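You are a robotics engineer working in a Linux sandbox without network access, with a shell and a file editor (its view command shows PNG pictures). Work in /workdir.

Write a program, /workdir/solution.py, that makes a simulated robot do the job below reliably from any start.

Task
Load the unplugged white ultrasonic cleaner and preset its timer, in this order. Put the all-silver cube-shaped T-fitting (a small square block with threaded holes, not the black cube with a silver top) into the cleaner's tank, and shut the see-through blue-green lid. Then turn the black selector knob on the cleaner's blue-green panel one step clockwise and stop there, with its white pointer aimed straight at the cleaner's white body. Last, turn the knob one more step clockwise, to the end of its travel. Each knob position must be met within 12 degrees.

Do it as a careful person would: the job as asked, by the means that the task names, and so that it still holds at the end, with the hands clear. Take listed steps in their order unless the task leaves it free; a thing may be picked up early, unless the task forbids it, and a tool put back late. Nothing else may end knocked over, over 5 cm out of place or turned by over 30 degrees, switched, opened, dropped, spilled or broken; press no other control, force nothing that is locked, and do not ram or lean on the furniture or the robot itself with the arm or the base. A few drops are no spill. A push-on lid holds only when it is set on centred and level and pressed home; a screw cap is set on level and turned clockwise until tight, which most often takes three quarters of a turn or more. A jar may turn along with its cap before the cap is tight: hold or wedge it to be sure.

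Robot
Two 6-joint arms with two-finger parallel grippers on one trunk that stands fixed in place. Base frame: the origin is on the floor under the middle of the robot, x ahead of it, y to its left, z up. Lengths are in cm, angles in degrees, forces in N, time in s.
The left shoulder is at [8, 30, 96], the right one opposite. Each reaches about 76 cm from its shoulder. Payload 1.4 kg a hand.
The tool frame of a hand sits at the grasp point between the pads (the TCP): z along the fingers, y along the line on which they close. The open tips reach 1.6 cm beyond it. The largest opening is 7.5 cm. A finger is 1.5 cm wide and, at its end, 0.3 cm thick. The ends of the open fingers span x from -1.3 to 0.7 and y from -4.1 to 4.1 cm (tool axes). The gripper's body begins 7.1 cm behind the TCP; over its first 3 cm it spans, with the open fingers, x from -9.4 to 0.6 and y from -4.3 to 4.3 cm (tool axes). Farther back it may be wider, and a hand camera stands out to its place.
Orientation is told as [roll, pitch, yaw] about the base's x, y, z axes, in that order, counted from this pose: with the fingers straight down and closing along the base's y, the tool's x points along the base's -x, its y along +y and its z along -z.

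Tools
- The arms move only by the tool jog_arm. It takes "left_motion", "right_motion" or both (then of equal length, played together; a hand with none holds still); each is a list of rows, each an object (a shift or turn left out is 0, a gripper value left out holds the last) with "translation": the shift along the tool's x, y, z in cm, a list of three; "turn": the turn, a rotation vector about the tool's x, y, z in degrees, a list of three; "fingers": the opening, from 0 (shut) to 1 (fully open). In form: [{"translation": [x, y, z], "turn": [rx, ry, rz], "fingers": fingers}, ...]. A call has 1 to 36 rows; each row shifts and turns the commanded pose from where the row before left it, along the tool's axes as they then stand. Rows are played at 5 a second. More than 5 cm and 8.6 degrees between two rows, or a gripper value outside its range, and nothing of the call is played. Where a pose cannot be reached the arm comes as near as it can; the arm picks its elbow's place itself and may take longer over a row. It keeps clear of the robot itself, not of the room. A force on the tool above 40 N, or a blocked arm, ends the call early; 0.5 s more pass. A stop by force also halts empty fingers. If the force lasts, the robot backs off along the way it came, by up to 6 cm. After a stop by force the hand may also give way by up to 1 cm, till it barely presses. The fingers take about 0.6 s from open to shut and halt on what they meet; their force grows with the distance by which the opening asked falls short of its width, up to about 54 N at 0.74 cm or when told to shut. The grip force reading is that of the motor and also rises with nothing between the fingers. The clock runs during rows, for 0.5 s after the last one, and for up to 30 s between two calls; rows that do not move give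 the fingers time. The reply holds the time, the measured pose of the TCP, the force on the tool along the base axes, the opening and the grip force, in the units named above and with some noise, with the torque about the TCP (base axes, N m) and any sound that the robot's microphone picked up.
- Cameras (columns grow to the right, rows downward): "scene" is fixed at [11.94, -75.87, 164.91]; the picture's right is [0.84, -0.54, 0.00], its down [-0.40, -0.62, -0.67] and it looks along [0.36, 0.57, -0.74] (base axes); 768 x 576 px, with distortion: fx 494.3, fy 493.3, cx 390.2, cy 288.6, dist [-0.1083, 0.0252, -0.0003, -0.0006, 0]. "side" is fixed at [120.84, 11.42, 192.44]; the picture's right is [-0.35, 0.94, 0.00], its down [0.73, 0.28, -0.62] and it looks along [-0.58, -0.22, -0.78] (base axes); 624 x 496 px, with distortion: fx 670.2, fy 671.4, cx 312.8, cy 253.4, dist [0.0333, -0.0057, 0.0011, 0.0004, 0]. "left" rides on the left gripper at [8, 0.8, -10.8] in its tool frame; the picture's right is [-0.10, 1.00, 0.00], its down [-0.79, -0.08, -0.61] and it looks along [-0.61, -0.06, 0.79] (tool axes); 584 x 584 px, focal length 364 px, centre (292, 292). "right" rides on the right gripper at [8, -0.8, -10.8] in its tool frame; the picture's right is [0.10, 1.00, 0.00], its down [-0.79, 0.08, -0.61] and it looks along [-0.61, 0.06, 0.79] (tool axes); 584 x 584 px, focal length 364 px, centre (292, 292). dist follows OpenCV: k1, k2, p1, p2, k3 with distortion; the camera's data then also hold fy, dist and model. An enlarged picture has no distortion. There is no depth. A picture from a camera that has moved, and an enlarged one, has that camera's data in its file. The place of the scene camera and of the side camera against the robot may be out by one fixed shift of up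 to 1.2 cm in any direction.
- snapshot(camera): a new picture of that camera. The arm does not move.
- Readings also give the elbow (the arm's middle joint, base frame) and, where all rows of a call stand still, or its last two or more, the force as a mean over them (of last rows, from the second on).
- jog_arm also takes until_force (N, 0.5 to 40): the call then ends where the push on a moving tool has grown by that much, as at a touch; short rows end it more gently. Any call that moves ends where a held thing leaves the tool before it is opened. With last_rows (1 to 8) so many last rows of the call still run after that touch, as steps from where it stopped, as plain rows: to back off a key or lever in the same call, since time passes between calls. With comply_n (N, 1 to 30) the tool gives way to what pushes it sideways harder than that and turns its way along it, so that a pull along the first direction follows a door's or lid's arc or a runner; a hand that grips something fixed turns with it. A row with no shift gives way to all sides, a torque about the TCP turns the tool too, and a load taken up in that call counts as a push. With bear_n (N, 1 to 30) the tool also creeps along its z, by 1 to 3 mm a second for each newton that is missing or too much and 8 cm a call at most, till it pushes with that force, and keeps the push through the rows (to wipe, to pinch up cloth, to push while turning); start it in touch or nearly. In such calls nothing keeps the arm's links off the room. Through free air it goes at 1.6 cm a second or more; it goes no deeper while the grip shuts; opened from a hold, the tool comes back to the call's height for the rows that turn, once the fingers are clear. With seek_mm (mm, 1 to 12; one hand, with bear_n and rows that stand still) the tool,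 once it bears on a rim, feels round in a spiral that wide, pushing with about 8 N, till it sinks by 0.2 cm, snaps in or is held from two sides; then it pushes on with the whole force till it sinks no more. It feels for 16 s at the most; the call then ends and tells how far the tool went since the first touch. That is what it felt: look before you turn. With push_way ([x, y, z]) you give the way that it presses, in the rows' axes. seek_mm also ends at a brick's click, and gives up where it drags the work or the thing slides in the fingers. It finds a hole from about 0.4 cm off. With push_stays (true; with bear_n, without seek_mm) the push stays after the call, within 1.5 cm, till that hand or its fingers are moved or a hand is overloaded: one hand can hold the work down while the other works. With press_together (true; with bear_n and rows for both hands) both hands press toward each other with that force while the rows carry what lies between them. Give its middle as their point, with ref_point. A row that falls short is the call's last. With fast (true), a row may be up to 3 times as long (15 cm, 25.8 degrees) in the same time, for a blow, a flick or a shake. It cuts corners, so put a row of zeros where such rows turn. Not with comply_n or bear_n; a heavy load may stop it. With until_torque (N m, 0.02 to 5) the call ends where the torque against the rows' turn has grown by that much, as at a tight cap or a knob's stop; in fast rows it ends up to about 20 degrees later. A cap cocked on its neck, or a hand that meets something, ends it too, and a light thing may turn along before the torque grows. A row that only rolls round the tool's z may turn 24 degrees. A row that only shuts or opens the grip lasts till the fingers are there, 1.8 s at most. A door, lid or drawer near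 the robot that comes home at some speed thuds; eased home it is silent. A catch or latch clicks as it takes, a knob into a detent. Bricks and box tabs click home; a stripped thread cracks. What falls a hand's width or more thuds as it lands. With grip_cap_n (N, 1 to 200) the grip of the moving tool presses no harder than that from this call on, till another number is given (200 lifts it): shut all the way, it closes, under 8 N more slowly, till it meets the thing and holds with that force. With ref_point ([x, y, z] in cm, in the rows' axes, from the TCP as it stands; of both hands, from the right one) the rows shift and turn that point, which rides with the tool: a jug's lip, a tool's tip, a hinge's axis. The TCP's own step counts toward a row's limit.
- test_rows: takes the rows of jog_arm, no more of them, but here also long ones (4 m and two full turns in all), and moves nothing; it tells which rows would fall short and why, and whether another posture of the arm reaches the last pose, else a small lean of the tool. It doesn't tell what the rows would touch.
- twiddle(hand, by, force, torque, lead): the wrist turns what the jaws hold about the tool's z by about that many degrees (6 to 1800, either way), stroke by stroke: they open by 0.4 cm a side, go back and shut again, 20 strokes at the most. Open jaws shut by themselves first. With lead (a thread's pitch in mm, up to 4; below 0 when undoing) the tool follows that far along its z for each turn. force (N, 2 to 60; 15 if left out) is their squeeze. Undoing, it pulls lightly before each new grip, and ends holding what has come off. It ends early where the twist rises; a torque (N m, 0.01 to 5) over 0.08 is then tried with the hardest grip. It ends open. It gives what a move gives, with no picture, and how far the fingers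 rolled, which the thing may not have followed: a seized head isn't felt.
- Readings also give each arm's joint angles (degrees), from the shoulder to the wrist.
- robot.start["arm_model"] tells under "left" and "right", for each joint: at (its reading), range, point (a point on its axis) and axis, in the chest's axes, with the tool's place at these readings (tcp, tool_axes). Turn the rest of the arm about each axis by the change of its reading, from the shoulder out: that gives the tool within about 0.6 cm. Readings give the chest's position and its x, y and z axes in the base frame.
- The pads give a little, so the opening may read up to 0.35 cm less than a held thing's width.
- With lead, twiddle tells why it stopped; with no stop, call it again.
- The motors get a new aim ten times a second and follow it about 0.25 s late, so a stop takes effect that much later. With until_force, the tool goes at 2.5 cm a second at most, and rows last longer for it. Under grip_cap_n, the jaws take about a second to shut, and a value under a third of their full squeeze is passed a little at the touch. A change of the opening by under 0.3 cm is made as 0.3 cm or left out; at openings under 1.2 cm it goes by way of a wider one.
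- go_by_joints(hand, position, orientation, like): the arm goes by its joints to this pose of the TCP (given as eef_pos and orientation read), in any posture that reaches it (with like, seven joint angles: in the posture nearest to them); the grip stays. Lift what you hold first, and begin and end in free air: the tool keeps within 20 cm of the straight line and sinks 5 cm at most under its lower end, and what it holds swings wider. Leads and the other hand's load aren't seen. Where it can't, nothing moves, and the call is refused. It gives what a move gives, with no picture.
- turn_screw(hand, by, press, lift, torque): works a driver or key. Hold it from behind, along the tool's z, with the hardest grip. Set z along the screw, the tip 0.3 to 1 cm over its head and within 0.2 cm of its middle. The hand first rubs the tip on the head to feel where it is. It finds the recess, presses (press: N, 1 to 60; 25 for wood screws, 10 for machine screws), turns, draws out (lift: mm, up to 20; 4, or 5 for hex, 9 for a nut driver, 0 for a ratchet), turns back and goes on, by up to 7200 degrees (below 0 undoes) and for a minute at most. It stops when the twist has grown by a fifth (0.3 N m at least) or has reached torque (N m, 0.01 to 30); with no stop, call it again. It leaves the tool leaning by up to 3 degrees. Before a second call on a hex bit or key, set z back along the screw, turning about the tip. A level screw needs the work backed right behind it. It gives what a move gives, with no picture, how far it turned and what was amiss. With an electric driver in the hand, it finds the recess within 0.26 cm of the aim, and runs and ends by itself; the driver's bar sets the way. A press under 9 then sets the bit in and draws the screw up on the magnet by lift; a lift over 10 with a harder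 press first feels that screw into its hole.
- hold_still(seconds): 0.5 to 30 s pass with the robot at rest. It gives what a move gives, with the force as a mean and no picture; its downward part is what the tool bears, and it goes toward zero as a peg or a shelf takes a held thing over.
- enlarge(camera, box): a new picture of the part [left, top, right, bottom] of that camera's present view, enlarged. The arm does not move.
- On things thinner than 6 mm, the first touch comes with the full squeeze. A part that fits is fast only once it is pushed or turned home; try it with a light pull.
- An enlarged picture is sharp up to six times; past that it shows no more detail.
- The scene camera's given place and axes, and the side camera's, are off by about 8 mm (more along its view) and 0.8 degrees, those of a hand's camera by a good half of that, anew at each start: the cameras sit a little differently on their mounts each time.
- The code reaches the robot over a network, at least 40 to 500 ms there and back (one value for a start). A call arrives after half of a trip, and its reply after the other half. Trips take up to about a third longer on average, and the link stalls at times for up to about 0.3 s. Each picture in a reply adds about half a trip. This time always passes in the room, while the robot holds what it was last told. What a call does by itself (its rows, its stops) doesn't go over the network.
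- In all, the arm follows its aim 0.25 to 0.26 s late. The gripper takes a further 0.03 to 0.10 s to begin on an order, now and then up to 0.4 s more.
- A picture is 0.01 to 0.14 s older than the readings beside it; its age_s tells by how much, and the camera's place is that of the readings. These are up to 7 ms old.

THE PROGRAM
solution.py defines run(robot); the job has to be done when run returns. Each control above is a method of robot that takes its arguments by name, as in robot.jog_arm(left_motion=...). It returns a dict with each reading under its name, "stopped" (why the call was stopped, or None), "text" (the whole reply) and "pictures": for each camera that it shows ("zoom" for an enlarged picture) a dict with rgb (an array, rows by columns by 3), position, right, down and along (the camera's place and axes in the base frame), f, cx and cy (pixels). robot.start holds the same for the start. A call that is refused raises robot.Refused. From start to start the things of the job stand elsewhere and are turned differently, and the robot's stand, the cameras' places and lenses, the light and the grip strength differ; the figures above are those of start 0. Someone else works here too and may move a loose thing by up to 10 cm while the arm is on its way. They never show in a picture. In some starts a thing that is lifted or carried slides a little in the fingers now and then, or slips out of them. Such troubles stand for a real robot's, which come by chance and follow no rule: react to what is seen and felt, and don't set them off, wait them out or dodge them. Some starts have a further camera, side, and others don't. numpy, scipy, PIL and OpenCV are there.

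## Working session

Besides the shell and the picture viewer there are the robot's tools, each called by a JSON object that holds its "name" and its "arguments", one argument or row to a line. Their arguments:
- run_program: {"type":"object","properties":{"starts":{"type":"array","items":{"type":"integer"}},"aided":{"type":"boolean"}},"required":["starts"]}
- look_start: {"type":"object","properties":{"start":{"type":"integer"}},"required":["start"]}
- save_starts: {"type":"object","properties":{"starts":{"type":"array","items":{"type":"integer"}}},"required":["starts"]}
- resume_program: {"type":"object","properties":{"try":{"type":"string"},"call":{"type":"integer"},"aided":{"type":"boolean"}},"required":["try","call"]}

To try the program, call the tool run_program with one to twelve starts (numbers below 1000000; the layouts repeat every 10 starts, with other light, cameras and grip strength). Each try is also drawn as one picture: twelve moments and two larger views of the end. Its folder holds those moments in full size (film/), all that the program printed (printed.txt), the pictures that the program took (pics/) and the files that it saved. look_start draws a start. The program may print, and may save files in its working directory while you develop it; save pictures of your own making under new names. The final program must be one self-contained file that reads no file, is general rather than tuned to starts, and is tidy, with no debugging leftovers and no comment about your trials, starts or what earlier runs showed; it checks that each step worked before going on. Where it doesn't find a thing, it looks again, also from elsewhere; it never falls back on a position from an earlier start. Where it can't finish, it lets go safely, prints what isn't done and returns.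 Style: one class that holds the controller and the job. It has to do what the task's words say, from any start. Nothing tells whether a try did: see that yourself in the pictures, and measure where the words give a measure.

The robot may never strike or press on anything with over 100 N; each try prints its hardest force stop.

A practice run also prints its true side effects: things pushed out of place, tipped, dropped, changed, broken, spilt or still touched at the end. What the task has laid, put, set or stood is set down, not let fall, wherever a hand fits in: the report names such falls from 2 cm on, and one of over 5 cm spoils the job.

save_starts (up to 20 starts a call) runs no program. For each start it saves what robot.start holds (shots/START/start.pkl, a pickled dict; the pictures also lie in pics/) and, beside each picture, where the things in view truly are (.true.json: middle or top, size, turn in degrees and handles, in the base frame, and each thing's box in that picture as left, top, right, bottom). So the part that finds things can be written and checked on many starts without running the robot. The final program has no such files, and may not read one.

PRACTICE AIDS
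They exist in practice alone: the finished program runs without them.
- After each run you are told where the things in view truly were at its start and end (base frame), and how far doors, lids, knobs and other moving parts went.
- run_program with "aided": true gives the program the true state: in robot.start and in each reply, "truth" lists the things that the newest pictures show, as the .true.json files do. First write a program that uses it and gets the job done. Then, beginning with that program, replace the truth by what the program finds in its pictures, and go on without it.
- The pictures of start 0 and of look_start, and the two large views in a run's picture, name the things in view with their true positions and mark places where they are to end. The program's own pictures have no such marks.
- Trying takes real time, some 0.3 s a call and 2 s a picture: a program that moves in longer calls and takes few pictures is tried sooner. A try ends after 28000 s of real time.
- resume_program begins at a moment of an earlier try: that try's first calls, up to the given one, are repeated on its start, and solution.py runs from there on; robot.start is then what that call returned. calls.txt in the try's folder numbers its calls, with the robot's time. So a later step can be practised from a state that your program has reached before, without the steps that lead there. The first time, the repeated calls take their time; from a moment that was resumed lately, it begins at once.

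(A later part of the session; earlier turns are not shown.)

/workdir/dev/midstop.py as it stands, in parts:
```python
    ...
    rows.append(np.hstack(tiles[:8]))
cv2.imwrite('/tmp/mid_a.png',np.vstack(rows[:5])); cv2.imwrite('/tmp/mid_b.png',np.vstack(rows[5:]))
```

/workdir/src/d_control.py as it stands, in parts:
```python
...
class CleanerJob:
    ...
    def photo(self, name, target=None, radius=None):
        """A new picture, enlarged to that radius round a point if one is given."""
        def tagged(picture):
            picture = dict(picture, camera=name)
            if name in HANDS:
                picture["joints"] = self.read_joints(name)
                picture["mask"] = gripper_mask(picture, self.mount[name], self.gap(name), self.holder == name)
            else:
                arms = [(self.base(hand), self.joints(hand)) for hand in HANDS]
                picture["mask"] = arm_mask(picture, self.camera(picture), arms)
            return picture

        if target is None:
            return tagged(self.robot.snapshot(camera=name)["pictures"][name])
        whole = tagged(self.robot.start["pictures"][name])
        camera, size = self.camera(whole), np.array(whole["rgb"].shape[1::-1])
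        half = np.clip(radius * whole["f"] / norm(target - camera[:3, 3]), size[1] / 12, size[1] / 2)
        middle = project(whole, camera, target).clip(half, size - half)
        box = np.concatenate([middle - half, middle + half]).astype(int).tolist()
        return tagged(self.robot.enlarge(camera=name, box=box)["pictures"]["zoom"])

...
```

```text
truly, at the end (base frame, cm): tee fitting middle [60.2, 5.3, 82.1], turned -54.0 degrees; ultrasonic cleaner middle [59.4, 8.0, 81.5], turned 180.0 degrees; cleaner lid middle [59.4, 5.9, 87.3], turned to -0.0 degrees (shut 0.0, open 105.0); cleaner timer dial middle [63.4, 14.8, 82.0], turned to 50.0 degrees (shut -50.0, open 50.0); zip bag middle [40.7, -39.5, 76.6], turned -136.0 degrees; zip bag middle [42.2, -43.5, 77.0], turned -139.0 degrees; zip bag middle [39.5, -43.7, 76.5], turned -135.0 degrees; zip bag middle [43.5, -42.3, 76.6], turned -135.0 degrees; zip bag middle [37.3, -45.2, 76.4], turned -135.0 degrees; zip bag middle [45.3, -37.7, 76.4], turned -135.0 degrees; fitting collar middle [46.7, -31.6, 77.6], turned -135.0 degrees; barbed fitting middle [46.7, -31.6, 77.1], turned -135.0 degrees; fitting collar middle [48.1, -29.0, 77.4], turned -63.0 degrees; fitting collar middle [49.8, -30.8, 77.4], turned -35.0 degrees; fitting collar middle [51.2, -43.6, 77.6], turned 175.0 degrees; hose fitting middle [48.1, -29.0, 76.9], turned -63.0 degrees
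truly, parts that move: cleaner lid turns from 0 (shut) to 105 (open) degrees: 105 at the start, -0 to 105 on the way, -0 at the end; cleaner timer dial turns from -50 (shut) to 50 (open) degrees: -50 at the start, -50 to 50 on the way, 50 at the end; cleaner start button slides from 0 (shut) to 2 (open) mm: -0 at the start, -0 to -0 on the way, -0 at the end; elbow fitting swivel turns from 0 (shut) to 360 (open) degrees: -0 at the start, -0 to -0 on the way, -0 at the end; elbow fitting swivel turns from 0 (shut) to 360 (open) degrees: -0 at the start, -0 to -0 on the way, -0 at the end; elbow fitting swivel turns from 0 (shut) to 360 (open) degrees: -0 at the start, -0 to -0 on the way, -0 at the end; angled fitting swivel turns from 0 (shut) to 360 (open) degrees: 0 at the start, 0 to 0 on the way, 0 at the end; angled fitting swivel turns from 0 (shut) to 360 (open) degrees: 0 at the start, 0 to 0 on the way, 0 at the end
Mishap: the fitting is no longer where it lay.
The fitting is in the tank, the lid is shut and the timer is set.

start 64754: the program ran to its end; ended at 202 s after 112 calls; force stops 0; side effects: none; picture: runs/020_start64754/film.png
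truly, at the start (base frame, cm): tee fitting middle [64.2, -31.0, 77.0], turned -127.0 degrees; ultrasonic cleaner middle [48.0, 4.5, 81.4], turned -136.0 degrees; cleaner lid middle [55.6, -3.4, 93.7], turned to 105.0 degrees (shut 0.0, open 105.0); cleaner timer dial middle [46.1, 12.1, 81.9], turned to -50.0 degrees (shut -50.0, open 50.0); fitting collar middle [46.7, -31.6, 77.6], turned -135.0 degrees; barbed fitting middle [46.7, -31.6, 77.1], turned -135.0 degrees; fitting collar middle [48.1, -29.0, 77.4], turned -63.0 degrees; hose fitting middle [48.1, -29.0, 76.9], turned -63.0 degrees; zip bag middle [45.3, -37.7, 76.4], turned -135.0 degrees; zip bag middle [40.7, -39.5, 76.6], turned -136.0 degrees; fitting collar middle [49.8, -30.8, 77.4], turned -35.0 degrees; fitting collar middle [50.0, -27.0, 77.4], turned -61.0 degrees; hose fitting middle [49.8, -30.8, 76.9], turned -35.0 degrees; zip bag middle [42.2, -43.5, 77.0], turned -139.0 degrees; hose fitting middle [50.0, -27.0, 76.9], turned -61.0 degrees; fitting collar middle [51.6, -28.7, 77.4], turned -33.0 degrees
truly, at the end (base frame, cm): tee fitting middle [51.1, 2.1, 82.0], turned -137.0 degrees; ultrasonic cleaner middle [47.9, 4.5, 81.4], turned -135.0 degrees; cleaner lid middle [49.4, 3.0, 87.3], turned to -0.0 degrees (shut 0.0, open 105.0); cleaner timer dial middle [46.0, 12.1, 81.9], turned to 49.2 degrees (shut -50.0, open 50.0); zip bag middle [40.7, -39.5, 76.6], turned -136.0 degrees; zip bag middle [39.5, -43.7, 76.5], turned -135.0 degrees; zip bag middle [42.2, -43.5, 77.0], turned -139.0 degrees; zip bag middle [37.3, -45.2, 76.4], turned -135.0 degrees; zip bag middle [43.5, -42.3, 76.6], turned -135.0 degrees; zip bag middle [45.3, -37.7, 76.4], turned -135.0 degrees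; fitting collar middle [46.7, -31.6, 77.6], turned -135.0 degrees; barbed fitting middle [46.7, -31.6, 77.1], turned -135.0 degrees; fitting collar middle [48.1, -29.0, 77.4], turned -63.0 degrees; fitting collar middle [49.8, -30.8, 77.4], turned -35.0 degrees; hose fitting middle [48.1, -29.0, 76.9], turned -63.0 degrees; fitting collar middle [51.2, -43.6, 77.6], turned 175.0 degrees
truly, parts that move: cleaner lid turns from 0 (shut) to 105 (open) degrees: 105 at the start, -0 to 105 on the way, -0 at the end; cleaner timer dial turns from -50 (shut) to 50 (open) degrees: -50 at the start, -50 to 50 on the way, 49.2 at the end; cleaner start button slides from 0 (shut) to 2 (open) mm: -0 at the start, -0 to -0 on the way, -0 at the end; elbow fitting swivel turns from 0 (shut) to 360 (open) degrees: -0 at the start, -0 to -0 on the way, -0 at the end; elbow fitting swivel turns from 0 (shut) to 360 (open) degrees: -0 at the start, -0 to -0 on the way, -0 at the end; elbow fitting swivel turns from 0 (shut) to 360 (open) degrees: -0 at the start, -0 to -0 on the way, -0 at the end; elbow fitting swivel turns from 0 (shut) to 360 (open) degrees: -0 at the start, -0 to -0 on the way, -0 at the end; angled fitting swivel turns from 0 (shut) to 360 (open) degrees: 0 at the start, 0 to 0 on the way, 0 at the end
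Mishap: the fitting is no longer where it lay.
The fitting is in the tank, the lid is shut and the timer is set.

start 75865: the program ran to its end; ended at 208 s after 99 calls; force stops 0; side effects: none; picture: runs/020_start75865/film.png
truly, at the start (base frame, cm): tee fitting middle [60.7, -34.5, 77.0], turned -127.0 degrees; ultrasonic cleaner middle [45.3, -3.6, 81.4], turned -133.0 degrees; cleaner lid middle [53.4, -11.0, 93.7], turned to 105.0 degrees (shut 0.0, open 105.0); cleaner timer dial middle [43.1, 4.0, 81.9], turned to -50.0 degrees (shut -50.0, open 50.0); zip bag middle [33.8, -48.7, 76.4], turned -135.0 degrees; zip bag middle [35.9, -47.3, 76.5], turned -135.0 degrees; zip bag middle [40.0, -45.9, 76.6], turned -135.0 degrees; zip bag middle [37.1, -43.0, 76.6], turned -136.0 degrees; zip bag middle [38.7, -47.0, 77.0], turned -139.0 degrees; foil pouch middle [45.5, -62.5, 76.9], turned -136.0 degrees; zip bag middle [41.8, -41.2, 76.4], turned -135.0 degrees; foil pouch middle [49.1, -55.8, 77.0], turned -135.0 degrees; fitting collar middle [47.7, -47.1, 77.6], turned 175.0 degrees; wide compression fitting middle [47.7, -47.1, 77.1], turned 175.0 degrees; foil pouch middle [51.0, -63.1, 77.0], turned -136.0 degrees; foil pouch middle [54.3, -55.0, 78.1], turned -134.0 degrees
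truly, at the end (base frame, cm): tee fitting middle [47.3, -5.5, 82.0], turned 140.0 degrees; ultrasonic cleaner middle [45.3, -3.6, 81.4], turned -133.0 degrees; cleaner lid middle [46.9, -5.0, 87.3], turned to -0.0 degrees (shut 0.0, open 105.0); cleaner timer dial middle [43.0, 4.0, 81.9], turned to 49.2 degrees (shut -50.0, open 50.0); fitting collar middle [43.1, -35.1, 77.6], turned -135.0 degrees; zip bag middle [38.7, -47.0, 77.0], turned -139.0 degrees; zip bag middle [37.1, -43.0, 76.6], turned -136.0 degrees; barbed fitting middle [43.1, -35.1, 77.1], turned -135.0 degrees; zip bag middle [41.8, -41.2, 76.4], turned -135.0 degrees; fitting collar middle [44.6, -32.5, 77.4], turned -63.0 degrees; fitting collar middle [46.2, -34.3, 77.4], turned -35.0 degrees; zip bag middle [35.9, -47.3, 76.5], turned -135.0 degrees; zip bag middle [40.0, -45.9, 76.6], turned -135.0 degrees; hose fitting middle [44.6, -32.5, 76.9], turned -63.0 degrees; hose fitting middle [46.2, -34.3, 76.9], turned -35.0 degrees; fitting collar middle [46.5, -30.5, 77.4], turned -61.0 degrees
truly, parts that move: cleaner lid turns from 0 (shut) to 105 (open) degrees: 105 at the start, -0 to 105 on the way, -0 at the end; cleaner timer dial turns from -50 (shut) to 50 (open) degrees: -50 at the start, -50 to 50 on the way, 49.2 at the end; cleaner start button slides from 0 (shut) to 2 (open) mm: -0 at the start, -0 to -0 on the way, -0 at the end; elbow fitting swivel turns from 0 (shut) to 360 (open) degrees: -0 at the start, -0 to -0 on the way, -0 at the end; elbow fitting swivel turns from 0 (shut) to 360 (open) degrees: -0 at the start, -0 to -0 on the way, -0 at the end; elbow fitting swivel turns from 0 (shut) to 360 (open) degrees: -0 at the start, -0 to -0 on the way, -0 at the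 end; angled fitting swivel turns from 0 (shut) to 360 (open) degrees: 0 at the start, 0 to 0 on the way, 0 at the end; angled fitting swivel turns from 0 (shut) to 360 (open) degrees: 0 at the start, 0 to 0 on the way, 0 at the end
The fitting is in the tank, the lid is shut and the timer is set.

start 86976: the program ran to its end; ended at 349 s after 205 calls; force stops 0; side effects: none; picture: runs/020_start86976/film.png
truly, at the start (base frame, cm): tee fitting middle [64.2, -31.0, 77.0], turned -127.0 degrees; ultrasonic cleaner middle [59.5, 13.8, 81.4], turned -34.0 degrees; cleaner lid middle [65.7, 22.9, 93.7], turned to 105.0 degrees (shut 0.0, open 105.0); cleaner timer dial middle [52.4, 10.4, 81.9], turned to -50.0 degrees (shut -50.0, open 50.0); fitting collar middle [46.7, -31.6, 77.6], turned -135.0 degrees; barbed fitting middle [46.7, -31.6, 77.1], turned -135.0 degrees; fitting collar middle [48.1, -29.0, 77.4], turned -63.0 degrees; hose fitting middle [48.1, -29.0, 76.9], turned -63.0 degrees; zip bag middle [45.3, -37.7, 76.4], turned -135.0 degrees; fitting collar middle [49.8, -30.8, 77.4], turned -35.0 degrees; zip bag middle [40.7, -39.5, 76.6], turned -136.0 degrees; hose fitting middle [49.8, -30.8, 76.9], turned -35.0 degrees; fitting collar middle [50.0, -27.0, 77.4], turned -61.0 degrees; zip bag middle [42.2, -43.5, 77.0], turned -139.0 degrees; hose fitting middle [50.0, -27.0, 76.9], turned -61.0 degrees; fitting collar middle [51.6, -28.7, 77.4], turned -33.0 degrees
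truly, at the end (base frame, cm): tee fitting middle [60.9, 15.5, 82.2], turned -34.0 degrees; ultrasonic cleaner middle [59.5, 13.8, 81.4], turned -34.0 degrees; cleaner lid middle [60.7, 15.6, 87.3], turned to -0.0 degrees (shut 0.0, open 105.0); cleaner timer dial middle [52.4, 10.4, 81.9], turned to 49.8 degrees (shut -50.0, open 50.0); zip bag middle [40.7, -39.5, 76.6], turned -136.0 degrees; zip bag middle [42.2, -43.5, 77.0], turned -139.0 degrees; zip bag middle [39.5, -43.7, 76.5], turned -135.0 degrees; zip bag middle [43.5, -42.3, 76.6], turned -135.0 degrees; zip bag middle [45.3, -37.7, 76.4], turned -135.0 degrees; fitting collar middle [46.7, -31.6, 77.6], turned -135.0 degrees; zip bag middle [37.3, -45.2, 76.4], turned -135.0 degrees; barbed fitting middle [46.7, -31.6, 77.1], turned -135.0 degrees; fitting collar middle [48.1, -29.0, 77.4], turned -63.0 degrees; fitting collar middle [49.8, -30.8, 77.4], turned -35.0 degrees; fitting collar middle [51.2, -43.6, 77.6], turned 175.0 degrees; hose fitting middle [48.1, -29.0, 76.9], turned -63.0 degrees
truly, parts that move: cleaner lid turns from 0 (shut) to 105 (open) degrees: 105 at the start, -0 to 105 on the way, -0 at the end; cleaner timer dial turns from -50 (shut) to 50 (open) degrees: -50 at the start, -50 to 49.8 on the way, 49.8 at the end; cleaner start button slides from 0 (shut) to 2 (open) mm: -0 at the start, -0 to -0 on the way, -0 at the end; elbow fitting swivel turns from 0 (shut) to 360 (open) degrees: -0 at the start, -0 to -0 on the way, -0 at the end; elbow fitting swivel turns from 0 (shut) to 360 (open) degrees: -0 at the start, -0 to -0 on the way, -0 at the end; elbow fitting swivel turns from 0 (shut) to 360 (open) degrees: -0 at the start, -0 to -0 on the way, -0 at the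 end; elbow fitting swivel turns from 0 (shut) to 360 (open) degrees: -0 at the start, -0 to -0 on the way, -0 at the end; angled fitting swivel turns from 0 (shut) to 360 (open) degrees: 0 at the start, 0 to 0 on the way, 0 at the end
Mishap: the fitting is no longer where it lay.
Mishap: the left arm was stopped (stopped in row 9 (left hand): the held thing left the tool; the commanded pose is now the measured one).
The fitting is in the tank, the lid is shut and the timer is set.

start 97087: the program ran to its end; ended at 174 s after 101 calls; force stops 0; side effects: none; picture: runs/020_start97087/film.png
truly, at the start (base frame, cm): tee fitting middle [60.7, -34.5, 77.0], turned -127.0 degrees; ultrasonic cleaner middle [53.2, -1.1, 81.4], turned -111.0 degrees; cleaner lid middle [63.4, -5.1, 93.7], turned to 105.0 degrees (shut 0.0, open 105.0); cleaner timer dial middle [48.3, 5.1, 81.9], turned to -50.0 degrees (shut -50.0, open 50.0); zip bag middle [33.8, -48.7, 76.4], turned -135.0 degrees; zip bag middle [35.9, -47.3, 76.5], turned -135.0 degrees; zip bag middle [40.0, -45.9, 76.6], turned -135.0 degrees; zip bag middle [38.7, -47.0, 77.0], turned -139.0 degrees; zip bag middle [37.1, -43.0, 76.6], turned -136.0 degrees; foil pouch middle [45.5, -62.5, 76.9], turned -136.0 degrees; zip bag middle [41.8, -41.2, 76.4], turned -135.0 degrees; fitting collar middle [47.7, -47.1, 77.6], turned 175.0 degrees; foil pouch middle [49.1, -55.8, 77.0], turned -135.0 degrees; wide compression fitting middle [47.7, -47.1, 77.1], turned 175.0 degrees; fitting collar middle [49.2, -44.9, 77.6], turned 30.0 degrees; foil pouch middle [51.0, -63.1, 77.0], turned -136.0 degrees
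truly, at the end (base frame, cm): tee fitting middle [57.4, -2.6, 82.0], turned 172.0 degrees; ultrasonic cleaner middle [53.2, -1.0, 81.4], turned -111.0 degrees; cleaner lid middle [55.1, -1.8, 87.3], turned to -0.0 degrees (shut 0.0, open 105.0); cleaner timer dial middle [48.3, 5.1, 81.9], turned to 50.0 degrees (shut -50.0, open 50.0); fitting collar middle [43.1, -35.1, 77.6], turned -135.0 degrees; zip bag middle [37.1, -43.0, 76.6], turned -136.0 degrees; zip bag middle [38.7, -47.0, 77.0], turned -139.0 degrees; barbed fitting middle [43.1, -35.1, 77.1], turned -135.0 degrees; zip bag middle [41.8, -41.2, 76.4], turned -135.0 degrees; fitting collar middle [44.6, -32.5, 77.4], turned -63.0 degrees; fitting collar middle [46.2, -34.3, 77.4], turned -35.0 degrees; zip bag middle [35.9, -47.3, 76.5], turned -135.0 degrees; zip bag middle [40.0, -45.9, 76.6], turned -135.0 degrees; hose fitting middle [44.6, -32.5, 76.9], turned -63.0 degrees; hose fitting middle [46.2, -34.3, 76.9], turned -35.0 degrees; fitting collar middle [46.5, -30.5, 77.4], turned -61.0 degrees
truly, parts that move: cleaner lid turns from 0 (shut) to 105 (open) degrees: 105 at the start, -0 to 105 on the way, -0 at the end; cleaner timer dial turns from -50 (shut) to 50 (open) degrees: -50 at the start, -50 to 50 on the way, 50 at the end; cleaner start button slides from 0 (shut) to 2 (open) mm: -0 at the start, -0 to -0 on the way, -0 at the end; elbow fitting swivel turns from 0 (shut) to 360 (open) degrees: -0 at the start, -0 to -0 on the way, -0 at the end; elbow fitting swivel turns from 0 (shut) to 360 (open) degrees: -0 at the start, -0 to -0 on the way, -0 at the end; elbow fitting swivel turns from 0 (shut) to 360 (open) degrees: -0 at the start, -0 to -0 on the way, -0 at the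 end; angled fitting swivel turns from 0 (shut) to 360 (open) degrees: 0 at the start, 0 to 0 on the way, 0 at the end; angled fitting swivel turns from 0 (shut) to 360 (open) degrees: 0 at the start, 0 to 0 on the way, 0 at the end
The fitting is in the tank, the lid is shut and the timer is set.

start 108198: the program ran to its end; ended at 282 s after 168 calls; force stops 0; side effects: none; picture: runs/020_start108198/film.png
truly, at the start (base frame, cm): tee fitting middle [67.8, -27.4, 77.0], turned -127.0 degrees; ultrasonic cleaner middle [59.4, 10.9, 81.4], turned -49.0 degrees; cleaner lid middle [67.7, 18.1, 93.7], turned to 105.0 degrees (shut 0.0, open 105.0); cleaner timer dial middle [51.7, 9.4, 81.9], turned to -50.0 degrees (shut -50.0, open 50.0); zip bag middle [44.2, -36.0, 76.6], turned -136.0 degrees; zip bag middle [45.8, -39.9, 77.0], turned -139.0 degrees; zip bag middle [43.0, -40.2, 76.5], turned -135.0 degrees; zip bag middle [48.9, -34.1, 76.4], turned -135.0 degrees; fitting collar middle [50.2, -28.0, 77.6], turned -135.0 degrees; barbed fitting middle [50.2, -28.0, 77.1], turned -135.0 degrees; zip bag middle [47.1, -38.8, 76.6], turned -135.0 degrees; fitting collar middle [51.6, -25.5, 77.4], turned -63.0 degrees; zip bag middle [40.9, -41.6, 76.4], turned -135.0 degrees; hose fitting middle [51.6, -25.5, 76.9], turned -63.0 degrees; fitting collar middle [53.3, -27.2, 77.4], turned -35.0 degrees; hose fitting middle [53.3, -27.2, 76.9], turned -35.0 degrees
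truly, at the end (base frame, cm): tee fitting middle [63.0, 13.5, 82.0], turned -148.0 degrees; ultrasonic cleaner middle [59.4, 10.9, 81.4], turned -49.0 degrees; cleaner lid middle [61.0, 12.3, 87.3], turned to -0.0 degrees (shut 0.0, open 105.0); cleaner timer dial middle [51.7, 9.4, 81.9], turned to 50.0 degrees (shut -50.0, open 50.0); zip bag middle [43.0, -40.2, 76.5], turned -135.0 degrees; zip bag middle [44.2, -36.0, 76.6], turned -136.0 degrees; zip bag middle [40.9, -41.6, 76.4], turned -135.0 degrees; zip bag middle [45.8, -39.9, 77.0], turned -139.0 degrees; zip bag middle [47.1, -38.8, 76.6], turned -135.0 degrees; zip bag middle [48.9, -34.1, 76.4], turned -135.0 degrees; fitting collar middle [50.2, -28.0, 77.6], turned -135.0 degrees; barbed fitting middle [50.2, -28.0, 77.1], turned -135.0 degrees; fitting collar middle [54.8, -40.1, 77.6], turned 175.0 degrees; fitting collar middle [51.6, -25.5, 77.4], turned -63.0 degrees; wide compression fitting middle [54.8, -40.1, 77.1], turned 175.0 degrees; fitting collar middle [56.2, -37.8, 77.6], turned 30.0 degrees
truly, parts that move: cleaner lid turns from 0 (shut) to 105 (open) degrees: 105 at the start, -0 to 105 on the way, -0 at the end; cleaner timer dial turns from -50 (shut) to 50 (open) degrees: -50 at the start, -50 to 50 on the way, 50 at the end; cleaner start button slides from 0 (shut) to 2 (open) mm: -0 at the start, -0 to -0 on the way, -0 at the end; elbow fitting swivel turns from 0 (shut) to 360 (open) degrees: -0 at the start, -0 to -0 on the way, -0 at the end; elbow fitting swivel turns from 0 (shut) to 360 (open) degrees: -0 at the start, -0 to -0 on the way, -0 at the end; elbow fitting swivel turns from 0 (shut) to 360 (open) degrees: -0 at the start, -0 to -0 on the way, -0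 at the end; angled fitting swivel turns from 0 (shut) to 360 (open) degrees: 0 at the start, 0 to 0 on the way, 0 at the end; angled fitting swivel turns from 0 (shut) to 360 (open) degrees: 0 at the start, 0 to 0 on the way, 0 at the end
Mishap: the right arm was stopped (stopped in row 6 (right hand): the held thing left the tool; the commanded pose is now the measured one).
Mishap: the fitting is no longer where it lay.
The fitting is in the tank, the lid is shut and the timer is set.

start 219209: the program ran to its end; ended at 161 s after 101 calls; force stops 0; side effects: none; picture: runs/020_start219209/film.png
truly, at the start (base frame, cm): tee fitting middle [60.7, -34.5, 77.0], turned -127.0 degrees; ultrasonic cleaner middle [50.6, 1.9, 81.4], turned -118.0 degrees; cleaner lid middle [60.3, -3.3, 93.7], turned to 105.0 degrees (shut 0.0, open 105.0); cleaner timer dial middle [46.5, 8.6, 81.9], turned to -50.0 degrees (shut -50.0, open 50.0); zip bag middle [33.8, -48.7, 76.4], turned -135.0 degrees; zip bag middle [35.9, -47.3, 76.5], turned -135.0 degrees; zip bag middle [40.0, -45.9, 76.6], turned -135.0 degrees; zip bag middle [38.7, -47.0, 77.0], turned -139.0 degrees; zip bag middle [37.1, -43.0, 76.6], turned -136.0 degrees; foil pouch middle [45.5, -62.5, 76.9], turned -136.0 degrees; zip bag middle [41.8, -41.2, 76.4], turned -135.0 degrees; fitting collar middle [47.7, -47.1, 77.6], turned 175.0 degrees; foil pouch middle [49.1, -55.8, 77.0], turned -135.0 degrees; wide compression fitting middle [47.7, -47.1, 77.1], turned 175.0 degrees; fitting collar middle [49.2, -44.9, 77.6], turned 30.0 degrees; foil pouch middle [51.0, -63.1, 77.0], turned -136.0 degrees
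truly, at the end (base frame, cm): tee fitting middle [54.5, -0.3, 82.0], turned 151.0 degrees; ultrasonic cleaner middle [50.6, 1.9, 81.4], turned -118.0 degrees; cleaner lid middle [52.5, 0.9, 87.3], turned to -0.0 degrees (shut 0.0, open 105.0); cleaner timer dial middle [46.5, 8.6, 81.9], turned to 50.0 degrees (shut -50.0, open 50.0); fitting collar middle [43.1, -35.1, 77.6], turned -135.0 degrees; zip bag middle [37.1, -43.0, 76.6], turned -136.0 degrees; zip bag middle [38.7, -47.0, 77.0], turned -139.0 degrees; barbed fitting middle [43.1, -35.1, 77.1], turned -135.0 degrees; zip bag middle [41.8, -41.2, 76.4], turned -135.0 degrees; fitting collar middle [44.6, -32.5, 77.4], turned -63.0 degrees; zip bag middle [35.9, -47.3, 76.5], turned -135.0 degrees; zip bag middle [40.0, -45.9, 76.6], turned -135.0 degrees; fitting collar middle [46.2, -34.3, 77.4], turned -35.0 degrees; fitting collar middle [46.5, -30.5, 77.4], turned -61.0 degrees; zip bag middle [33.8, -48.7, 76.4], turned -135.0 degrees; fitting collar middle [48.1, -32.3, 77.4], turned -33.0 degrees
truly, parts that move: cleaner lid turns from 0 (shut) to 105 (open) degrees: 105 at the start, -0 to 105 on the way, -0 at the end; cleaner timer dial turns from -50 (shut) to 50 (open) degrees: -50 at the start, -50 to 50 on the way, 50 at the end; cleaner start button slides from 0 (shut) to 2 (open) mm: -0 at the start, -0 to -0 on the way, -0 at the end; elbow fitting swivel turns from 0 (shut) to 360 (open) degrees: -0 at the start, -0 to -0 on the way, -0 at the end; elbow fitting swivel turns from 0 (shut) to 360 (open) degrees: -0 at the start, -0 to -0 on the way, -0 at the end; elbow fitting swivel turns from 0 (shut) to 360 (open) degrees: -0 at the start, -0 to -0 on the way, -0 at the end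; angled fitting swivel turns from 0 (shut) to 360 (open) degrees: 0 at the start, 0 to 0 on the way, 0 at the end; angled fitting swivel turns from 0 (shut) to 360 (open) degrees: 0 at the start, 0 to 0 on the way, 0 at the end
The fitting is in the tank, the lid is shut and the timer is set.

start 320315: the program ran to its end; ended at 164 s after 101 calls; force stops 0; side effects: none; picture: runs/020_start320315/film.png
truly, at the start (base frame, cm): tee fitting middle [60.7, -34.5, 77.0], turned -127.0 degrees; ultrasonic cleaner middle [45.3, -3.6, 81.4], turned -133.0 degrees; cleaner lid middle [53.4, -11.0, 93.7], turned to 105.0 degrees (shut 0.0, open 105.0); cleaner timer dial middle [43.1, 4.0, 81.9], turned to -50.0 degrees (shut -50.0, open 50.0); zip bag middle [33.8, -48.7, 76.4], turned -135.0 degrees; zip bag middle [35.9, -47.3, 76.5], turned -135.0 degrees; zip bag middle [40.0, -45.9, 76.6], turned -135.0 degrees; zip bag middle [37.1, -43.0, 76.6], turned -136.0 degrees; zip bag middle [38.7, -47.0, 77.0], turned -139.0 degrees; foil pouch middle [45.5, -62.5, 76.9], turned -136.0 degrees; zip bag middle [41.8, -41.2, 76.4], turned -135.0 degrees; foil pouch middle [49.1, -55.8, 77.0], turned -135.0 degrees; fitting collar middle [47.7, -47.1, 77.6], turned 175.0 degrees; wide compression fitting middle [47.7, -47.1, 77.1], turned 175.0 degrees; foil pouch middle [51.0, -63.1, 77.0], turned -136.0 degrees; foil pouch middle [54.3, -55.0, 78.1], turned -134.0 degrees
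truly, at the end (base frame, cm): tee fitting middle [46.9, -5.3, 82.0], turned 135.0 degrees; ultrasonic cleaner middle [45.3, -3.6, 81.4], turned -133.0 degrees; cleaner lid middle [46.9, -5.1, 87.3], turned to -0.0 degrees (shut 0.0, open 105.0); cleaner timer dial middle [43.1, 3.9, 81.9], turned to 50.0 degrees (shut -50.0, open 50.0); fitting collar middle [43.1, -35.1, 77.6], turned -135.0 degrees; zip bag middle [38.7, -47.0, 77.0], turned -139.0 degrees; zip bag middle [37.1, -43.0, 76.6], turned -136.0 degrees; barbed fitting middle [43.1, -35.1, 77.1], turned -135.0 degrees; fitting collar middle [44.6, -32.5, 77.4], turned -63.0 degrees; zip bag middle [41.8, -41.2, 76.4], turned -135.0 degrees; fitting collar middle [46.2, -34.3, 77.4], turned -35.0 degrees; zip bag middle [35.9, -47.3, 76.5], turned -135.0 degrees; zip bag middle [40.0, -45.9, 76.6], turned -135.0 degrees; hose fitting middle [44.6, -32.5, 76.9], turned -63.0 degrees; fitting collar middle [46.5, -30.5, 77.4], turned -61.0 degrees; fitting collar middle [48.1, -32.3, 77.4], turned -33.0 degrees
truly, parts that move: cleaner lid turns from 0 (shut) to 105 (open) degrees: 105 at the start, -0 to 105 on the way, -0 at the end; cleaner timer dial turns from -50 (shut) to 50 (open) degrees: -50 at the start, -50 to 50 on the way, 50 at the end; cleaner start button slides from 0 (shut) to 2 (open) mm: -0 at the start, -0 to -0 on the way, -0 at the end; elbow fitting swivel turns from 0 (shut) to 360 (open) degrees: -0 at the start, -0 to -0 on the way, -0 at the end; elbow fitting swivel turns from 0 (shut) to 360 (open) degrees: -0 at the start, -0 to -0 on the way, -0 at the end; elbow fitting swivel turns from 0 (shut) to 360 (open) degrees: -0 at the start, -0 to -0 on the way, -0 at the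 end; elbow fitting swivel turns from 0 (shut) to 360 (open) degrees: -0 at the start, -0 to -0 on the way, -0 at the end; angled fitting swivel turns from 0 (shut) to 360 (open) degrees: 0 at the start, 0 to 0 on the way, 0 at the end
The fitting is in the tank, the lid is shut and the timer is set.

start 431427: the program ran to its end; ended at 229 s after 118 calls; force stops 0; side effects: none; picture: runs/020_start431427/film.png
truly, at the start (base frame, cm): tee fitting middle [60.7, -34.5, 77.0], turned -127.0 degrees; ultrasonic cleaner middle [53.2, -1.1, 81.4], turned -111.0 degrees; cleaner lid middle [63.4, -5.1, 93.7], turned to 105.0 degrees (shut 0.0, open 105.0); cleaner timer dial middle [48.3, 5.1, 81.9], turned to -50.0 degrees (shut -50.0, open 50.0); zip bag middle [33.8, -48.7, 76.4], turned -135.0 degrees; zip bag middle [35.9, -47.3, 76.5], turned -135.0 degrees; zip bag middle [40.0, -45.9, 76.6], turned -135.0 degrees; zip bag middle [38.7, -47.0, 77.0], turned -139.0 degrees; zip bag middle [37.1, -43.0, 76.6], turned -136.0 degrees; foil pouch middle [45.5, -62.5, 76.9], turned -136.0 degrees; zip bag middle [41.8, -41.2, 76.4], turned -135.0 degrees; fitting collar middle [47.7, -47.1, 77.6], turned 175.0 degrees; foil pouch middle [49.1, -55.8, 77.0], turned -135.0 degrees; wide compression fitting middle [47.7, -47.1, 77.1], turned 175.0 degrees; fitting collar middle [49.2, -44.9, 77.6], turned 30.0 degrees; foil pouch middle [51.0, -63.1, 77.0], turned -136.0 degrees
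truly, at the end (base frame, cm): tee fitting middle [56.8, -2.5, 82.0], turned -95.0 degrees; ultrasonic cleaner middle [53.2, -1.0, 81.4], turned -111.0 degrees; cleaner lid middle [55.2, -1.8, 87.3], turned to -0.0 degrees (shut 0.0, open 105.0); cleaner timer dial middle [48.3, 5.2, 81.9], turned to 50.0 degrees (shut -50.0, open 50.0); fitting collar middle [43.1, -35.1, 77.6], turned -135.0 degrees; zip bag middle [37.1, -43.0, 76.6], turned -136.0 degrees; zip bag middle [38.7, -47.0, 77.0], turned -139.0 degrees; barbed fitting middle [43.1, -35.1, 77.1], turned -135.0 degrees; fitting collar middle [44.6, -32.5, 77.4], turned -63.0 degrees; zip bag middle [41.8, -41.2, 76.4], turned -135.0 degrees; fitting collar middle [46.2, -34.3, 77.4], turned -35.0 degrees; zip bag middle [35.9, -47.3, 76.5], turned -135.0 degrees; zip bag middle [40.0, -45.9, 76.6], turned -135.0 degrees; hose fitting middle [44.6, -32.5, 76.9], turned -63.0 degrees; hose fitting middle [46.2, -34.3, 76.9], turned -35.0 degrees; fitting collar middle [46.5, -30.5, 77.4], turned -61.0 degrees
truly, parts that move: cleaner lid turns from 0 (shut) to 105 (open) degrees: 105 at the start, -0 to 105 on the way, -0 at the end; cleaner timer dial turns from -50 (shut) to 50 (open) degrees: -50 at the start, -50 to 50 on the way, 50 at the end; cleaner start button slides from 0 (shut) to 2 (open) mm: -0 at the start, -0 to -0 on the way, -0 at the end; elbow fitting swivel turns from 0 (shut) to 360 (open) degrees: -0 at the start, -0 to -0 on the way, -0 at the end; elbow fitting swivel turns from 0 (shut) to 360 (open) degrees: -0 at the start, -0 to -0 on the way, -0 at the end; elbow fitting swivel turns from 0 (shut) to 360 (open) degrees: -0 at the start, -0 to -0 on the way, -0 at the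 end; angled fitting swivel turns from 0 (shut) to 360 (open) degrees: 0 at the start, 0 to 0 on the way, 0 at the end; angled fitting swivel turns from 0 (shut) to 360 (open) degrees: 0 at the start, 0 to 0 on the way, 0 at the end
Mishap: the fitting is no longer where it lay.
The fitting is in the tank, the lid is shut and the timer is set.
```

View /workdir/runs/020_start86976/film.png

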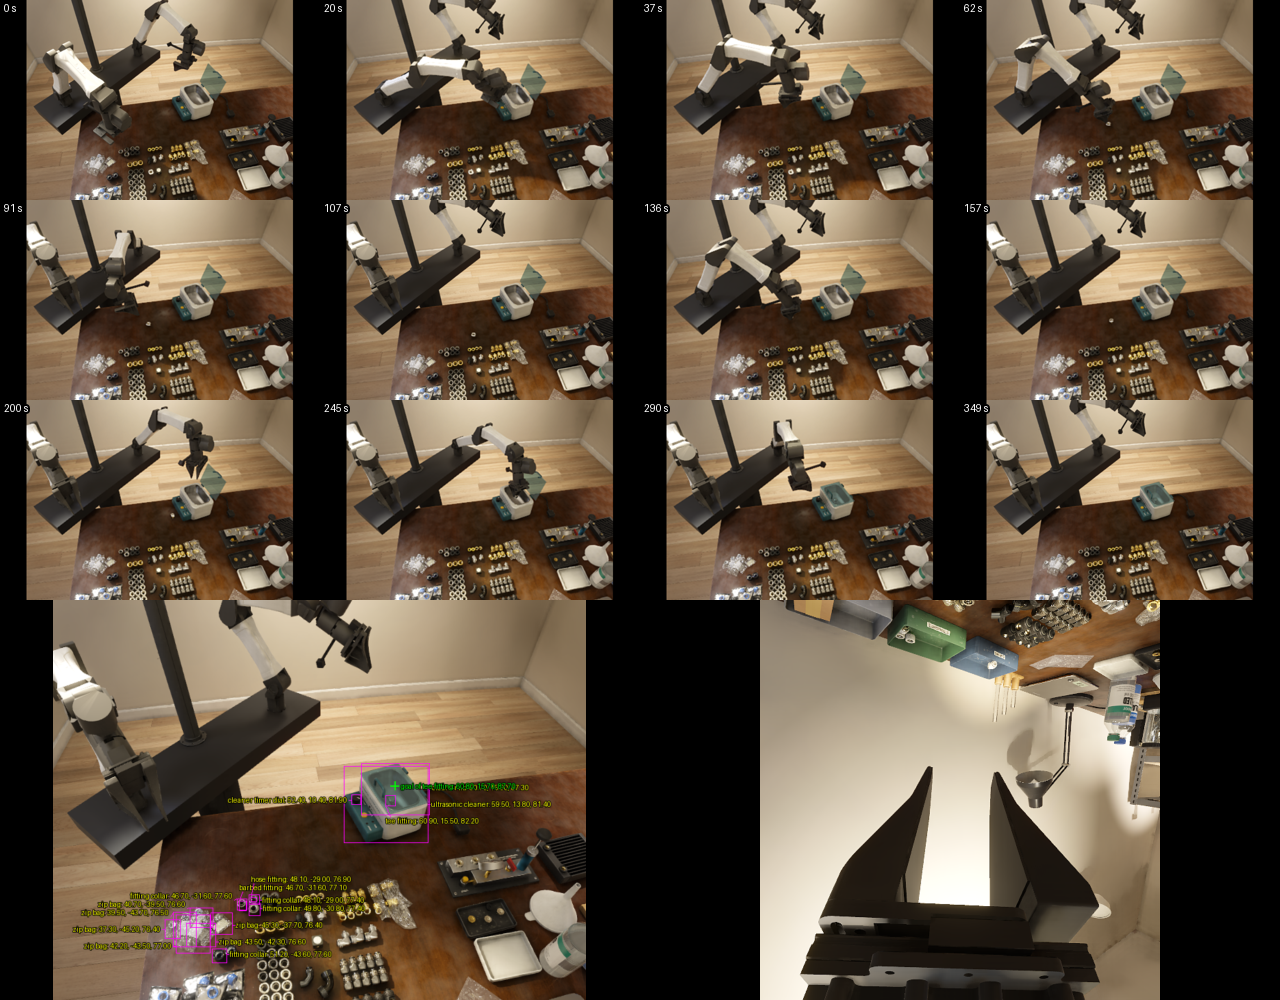

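View /workdir/runs/020_start108198/film.png

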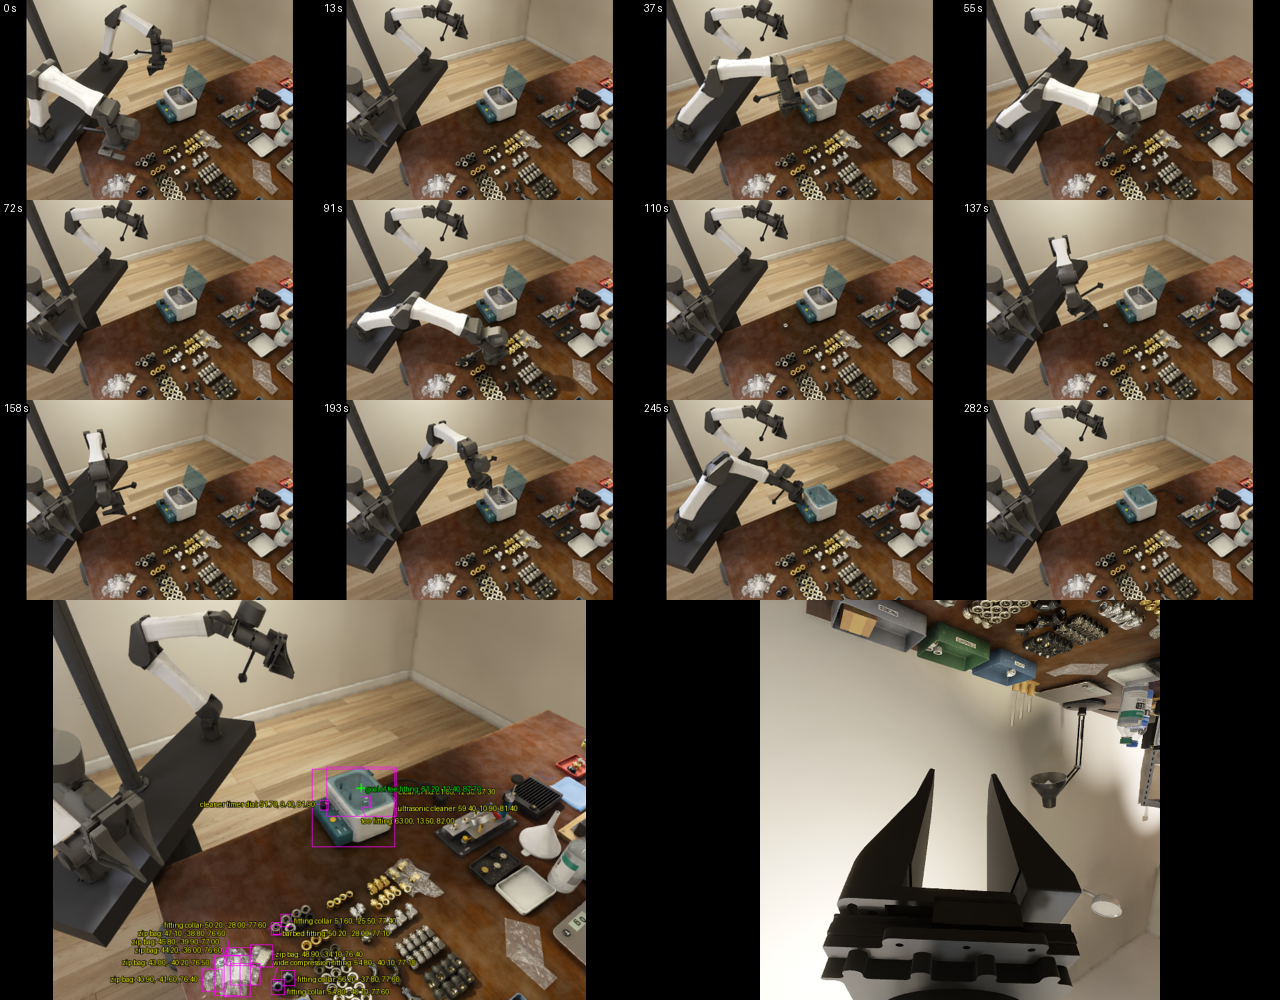

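```bash
cd /workdir && cut -d' ' -f1,2,4 runs/020_start86976/calls.txt | tr '\n' ';' | sed 's/jog_arm/j/g; s/snapshot/S/g; s/enlarge/E/g'; echo; ls runs/020_start86976/pics | grep png | tr '\n' ' '; echo; ls runs/020_start86976/film; echo; ls runs/020_start108198/pics | grep png | tr '\n' ' '; sed -i 's/rows\[:5\]/rows[:len(rows)\/\/2]/; s/rows\[5:\]/rows[len(rows)\/\/2:]/' dev/midstop.py; python3 dev/midstop.py 'runs/020_*'
```

```text
1 0.1 S;2 3.7 j;3 3.9 S;4 4.9 S;5 8.3 j;6 8.5 S;7 9.7 S;8 12.5 E;9 13.3 S;10 14.6 S;11 20.4 j;12 20.6 S;13 23.6 j;14 23.8 S;15 25.8 j;16 26.0 S;17 27.4 j;18 30.9 j;19 31.1 S;20 32.0 E;21 32.3 E;22 32.7 E;23 35.5 j;24 35.7 S;25 37.4 j;26 40.5 j;27 40.7 E;28 42.2 j;29 43.5 j;30 44.6 j;31 45.7 j;32 45.9 E;33 47.1 j;34 48.4 j;35 50.1 j;36 51.8 j;37 55.6 j;38 56.9 j;39 58.2 j;40 59.3 j;41 60.4 j;42 62.3 j;43 66.0 j;44 66.2 S;45 71.1 S;46 78.7 j;47 78.9 S;48 82.7 j;49 82.8 S;50 85.5 j;51 85.7 S;52 87.2 j;53 91.1 j;54 91.3 S;55 94.0 E;56 94.5 E;57 95.0 E;58 96.6 j;59 99.5 j;60 99.7 E;61 101.0 j;62 101.2 E;63 107.1 j;64 107.3 S;65 108.7 S;66 111.3 j;67 115.0 j;68 115.2 S;69 115.9 E;70 116.3 E;71 116.6 E;72 118.1 j;73 120.0 j;74 120.2 E;75 121.7 j;76 123.1 j;77 124.2 j;78 124.4 E;79 125.6 j;80 126.7 j;81 127.8 j;82 129.1 j;83 131.0 j;84 134.9 j;85 136.2 j;86 137.5 j;87 138.6 j;88 139.9 j;89 141.8 j;90 145.7 j;91 145.9 S;92 150.7 S;93 156.7 j;94 161.8 j;95 162.2 S;96 165.2 E;97 165.6 E;98 166.2 E;99 168.0 j;100 170.7 j;101 170.9 E;102 172.2 j;103 173.5 j;104 174.6 j;105 175.7 j;106 175.8 E;107 177.1 j;108 178.2 j;109 179.3 j;110 180.6 j;111 182.5 j;112 185.5 j;113 187.2 j;114 187.4 E;115 190.9 j;116 191.1 S;117 191.7 E;118 192.9 j;119 193.1 S;120 193.7 E;121 199.7 j;122 199.9 S;123 200.4 E;124 204.3 j;125 204.5 S;126 209.3 S;127 215.0 j;128 219.5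 j;129 219.7 S;130 222.5 E;131 223.0 E;132 223.5 E;133 225.1 j;134 227.9 j;135 228.1 E;136 229.4 j;137 230.5 j;138 231.6 j;139 232.7 j;140 232.8 E;141 234.1 j;142 235.2 j;143 236.3 j;144 237.6 j;145 239.5 j;146 243.0 j;147 243.2 S;148 245.2 j;149 246.6 j;150 247.9 j;151 249.0 j;152 250.3 j;153 252.6 j;154 255.6 j;155 255.7 S;156 256.2 E;157 258.3 j;158 261.9 j;159 262.0 S;160 263.5 j;161 264.9 j;162 265.9 j;163 267.4 j;164 272.3 j;165 274.6 j;166 276.3 j;167 280.0 j;168 281.7 j;169 285.2 j;170 285.4 E;171 290.1 j;172 290.2 S;173 290.8 E;174 296.3 j;175 297.5 j;176 302.6 j;177 302.8 S;178 304.5 j;179 305.8 j;180 306.9 j;181 308.8 j;182 312.4 j;183 313.7 j;184 315.4 j;185 318.7 j;186 318.9 S;187 319.4 E;188 320.6 j;189 320.8 S;190 321.4 E;191 323.3 j;192 325.9 j;193 326.1 S;194 327.7 j;195 329.0 j;196 330.1 j;197 331.2 j;198 333.1 j;199 336.8 j;200 337.9 j;201 339.6 j;202 343.0 j;203 343.2 S;204 343.7 E;205 348.7 j;
000_left.png 000_right.png 000_scene.png 000_side.png 001_left.png 003_left.png 004_right.png 007_right.png 008_scene.png 009_zoom.png 010_scene.png 011_side.png 014_right.png 016_right.png 019_right.png 023_right.png 024_zoom.png 025_zoom.png 026_zoom.png 028_right.png 032_zoom.png 038_zoom.png 053_scene.png 054_side.png 057_left.png 059_left.png 062_left.png 066_left.png 067_zoom.png 068_zoom.png 069_zoom.png 073_zoom.png 075_zoom.png 078_scene.png 079_side.png 083_right.png 084_zoom.png 085_zoom.png 086_zoom.png 089_zoom.png 094_zoom.png 110_scene.png 111_side.png 115_left.png 116_zoom.png 118_zoom.png 119_zoom.png 122_zoom.png 128_zoom.png 137_zoom.png 139_left.png 140_zoom.png 142_left.png 143_zoom.png 146_left.png 147_zoom.png 149_scene.png 150_side.png 154_left.png 155_zoom.png 156_zoom.png 157_zoom.png 160_zoom.png 166_zoom.png 173_left.png 182_left.png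 183_zoom.png 187_left.png 199_zoom.png 202_left.png 203_zoom.png 207_right.png 217_right.png 218_zoom.png 220_right.png 221_zoom.png 225_right.png 236_right.png 237_zoom.png 
00_0s.png
01_20s.png
02_37s.png
03_62s.png
04_91s.png
05_107s.png
06_136s.png
07_157s.png
08_200s.png
09_245s.png
10_290s.png
11_349s.png

000_left.png 000_right.png 000_scene.png 000_side.png 001_left.png 003_left.png 004_right.png 007_right.png 008_scene.png 009_zoom.png 010_scene.png 011_side.png 014_right.png 016_right.png 019_right.png 022_right.png 023_zoom.png 025_zoom.png 026_zoom.png 028_right.png 032_zoom.png 037_zoom.png 049_zoom.png 052_scene.png 053_side.png 057_right.png 058_zoom.png 060_zoom.png 061_zoom.png 065_zoom.png 069_zoom.png 087_scene.png 088_side.png 091_left.png 093_left.png 095_left.png 099_left.png 100_zoom.png 101_zoom.png 103_zoom.png 106_zoom.png 108_zoom.png 111_scene.png 112_side.png 116_left.png 117_zoom.png 118_zoom.png 119_zoom.png 122_zoom.png 127_zoom.png 135_left.png 143_left.png 144_zoom.png 147_left.png 160_zoom.png 162_left.png 163_zoom.png 168_right.png 178_right.png 179_zoom.png 181_right.png 182_zoom.png 186_right.png 196_right.png 197_zoom.png 
```

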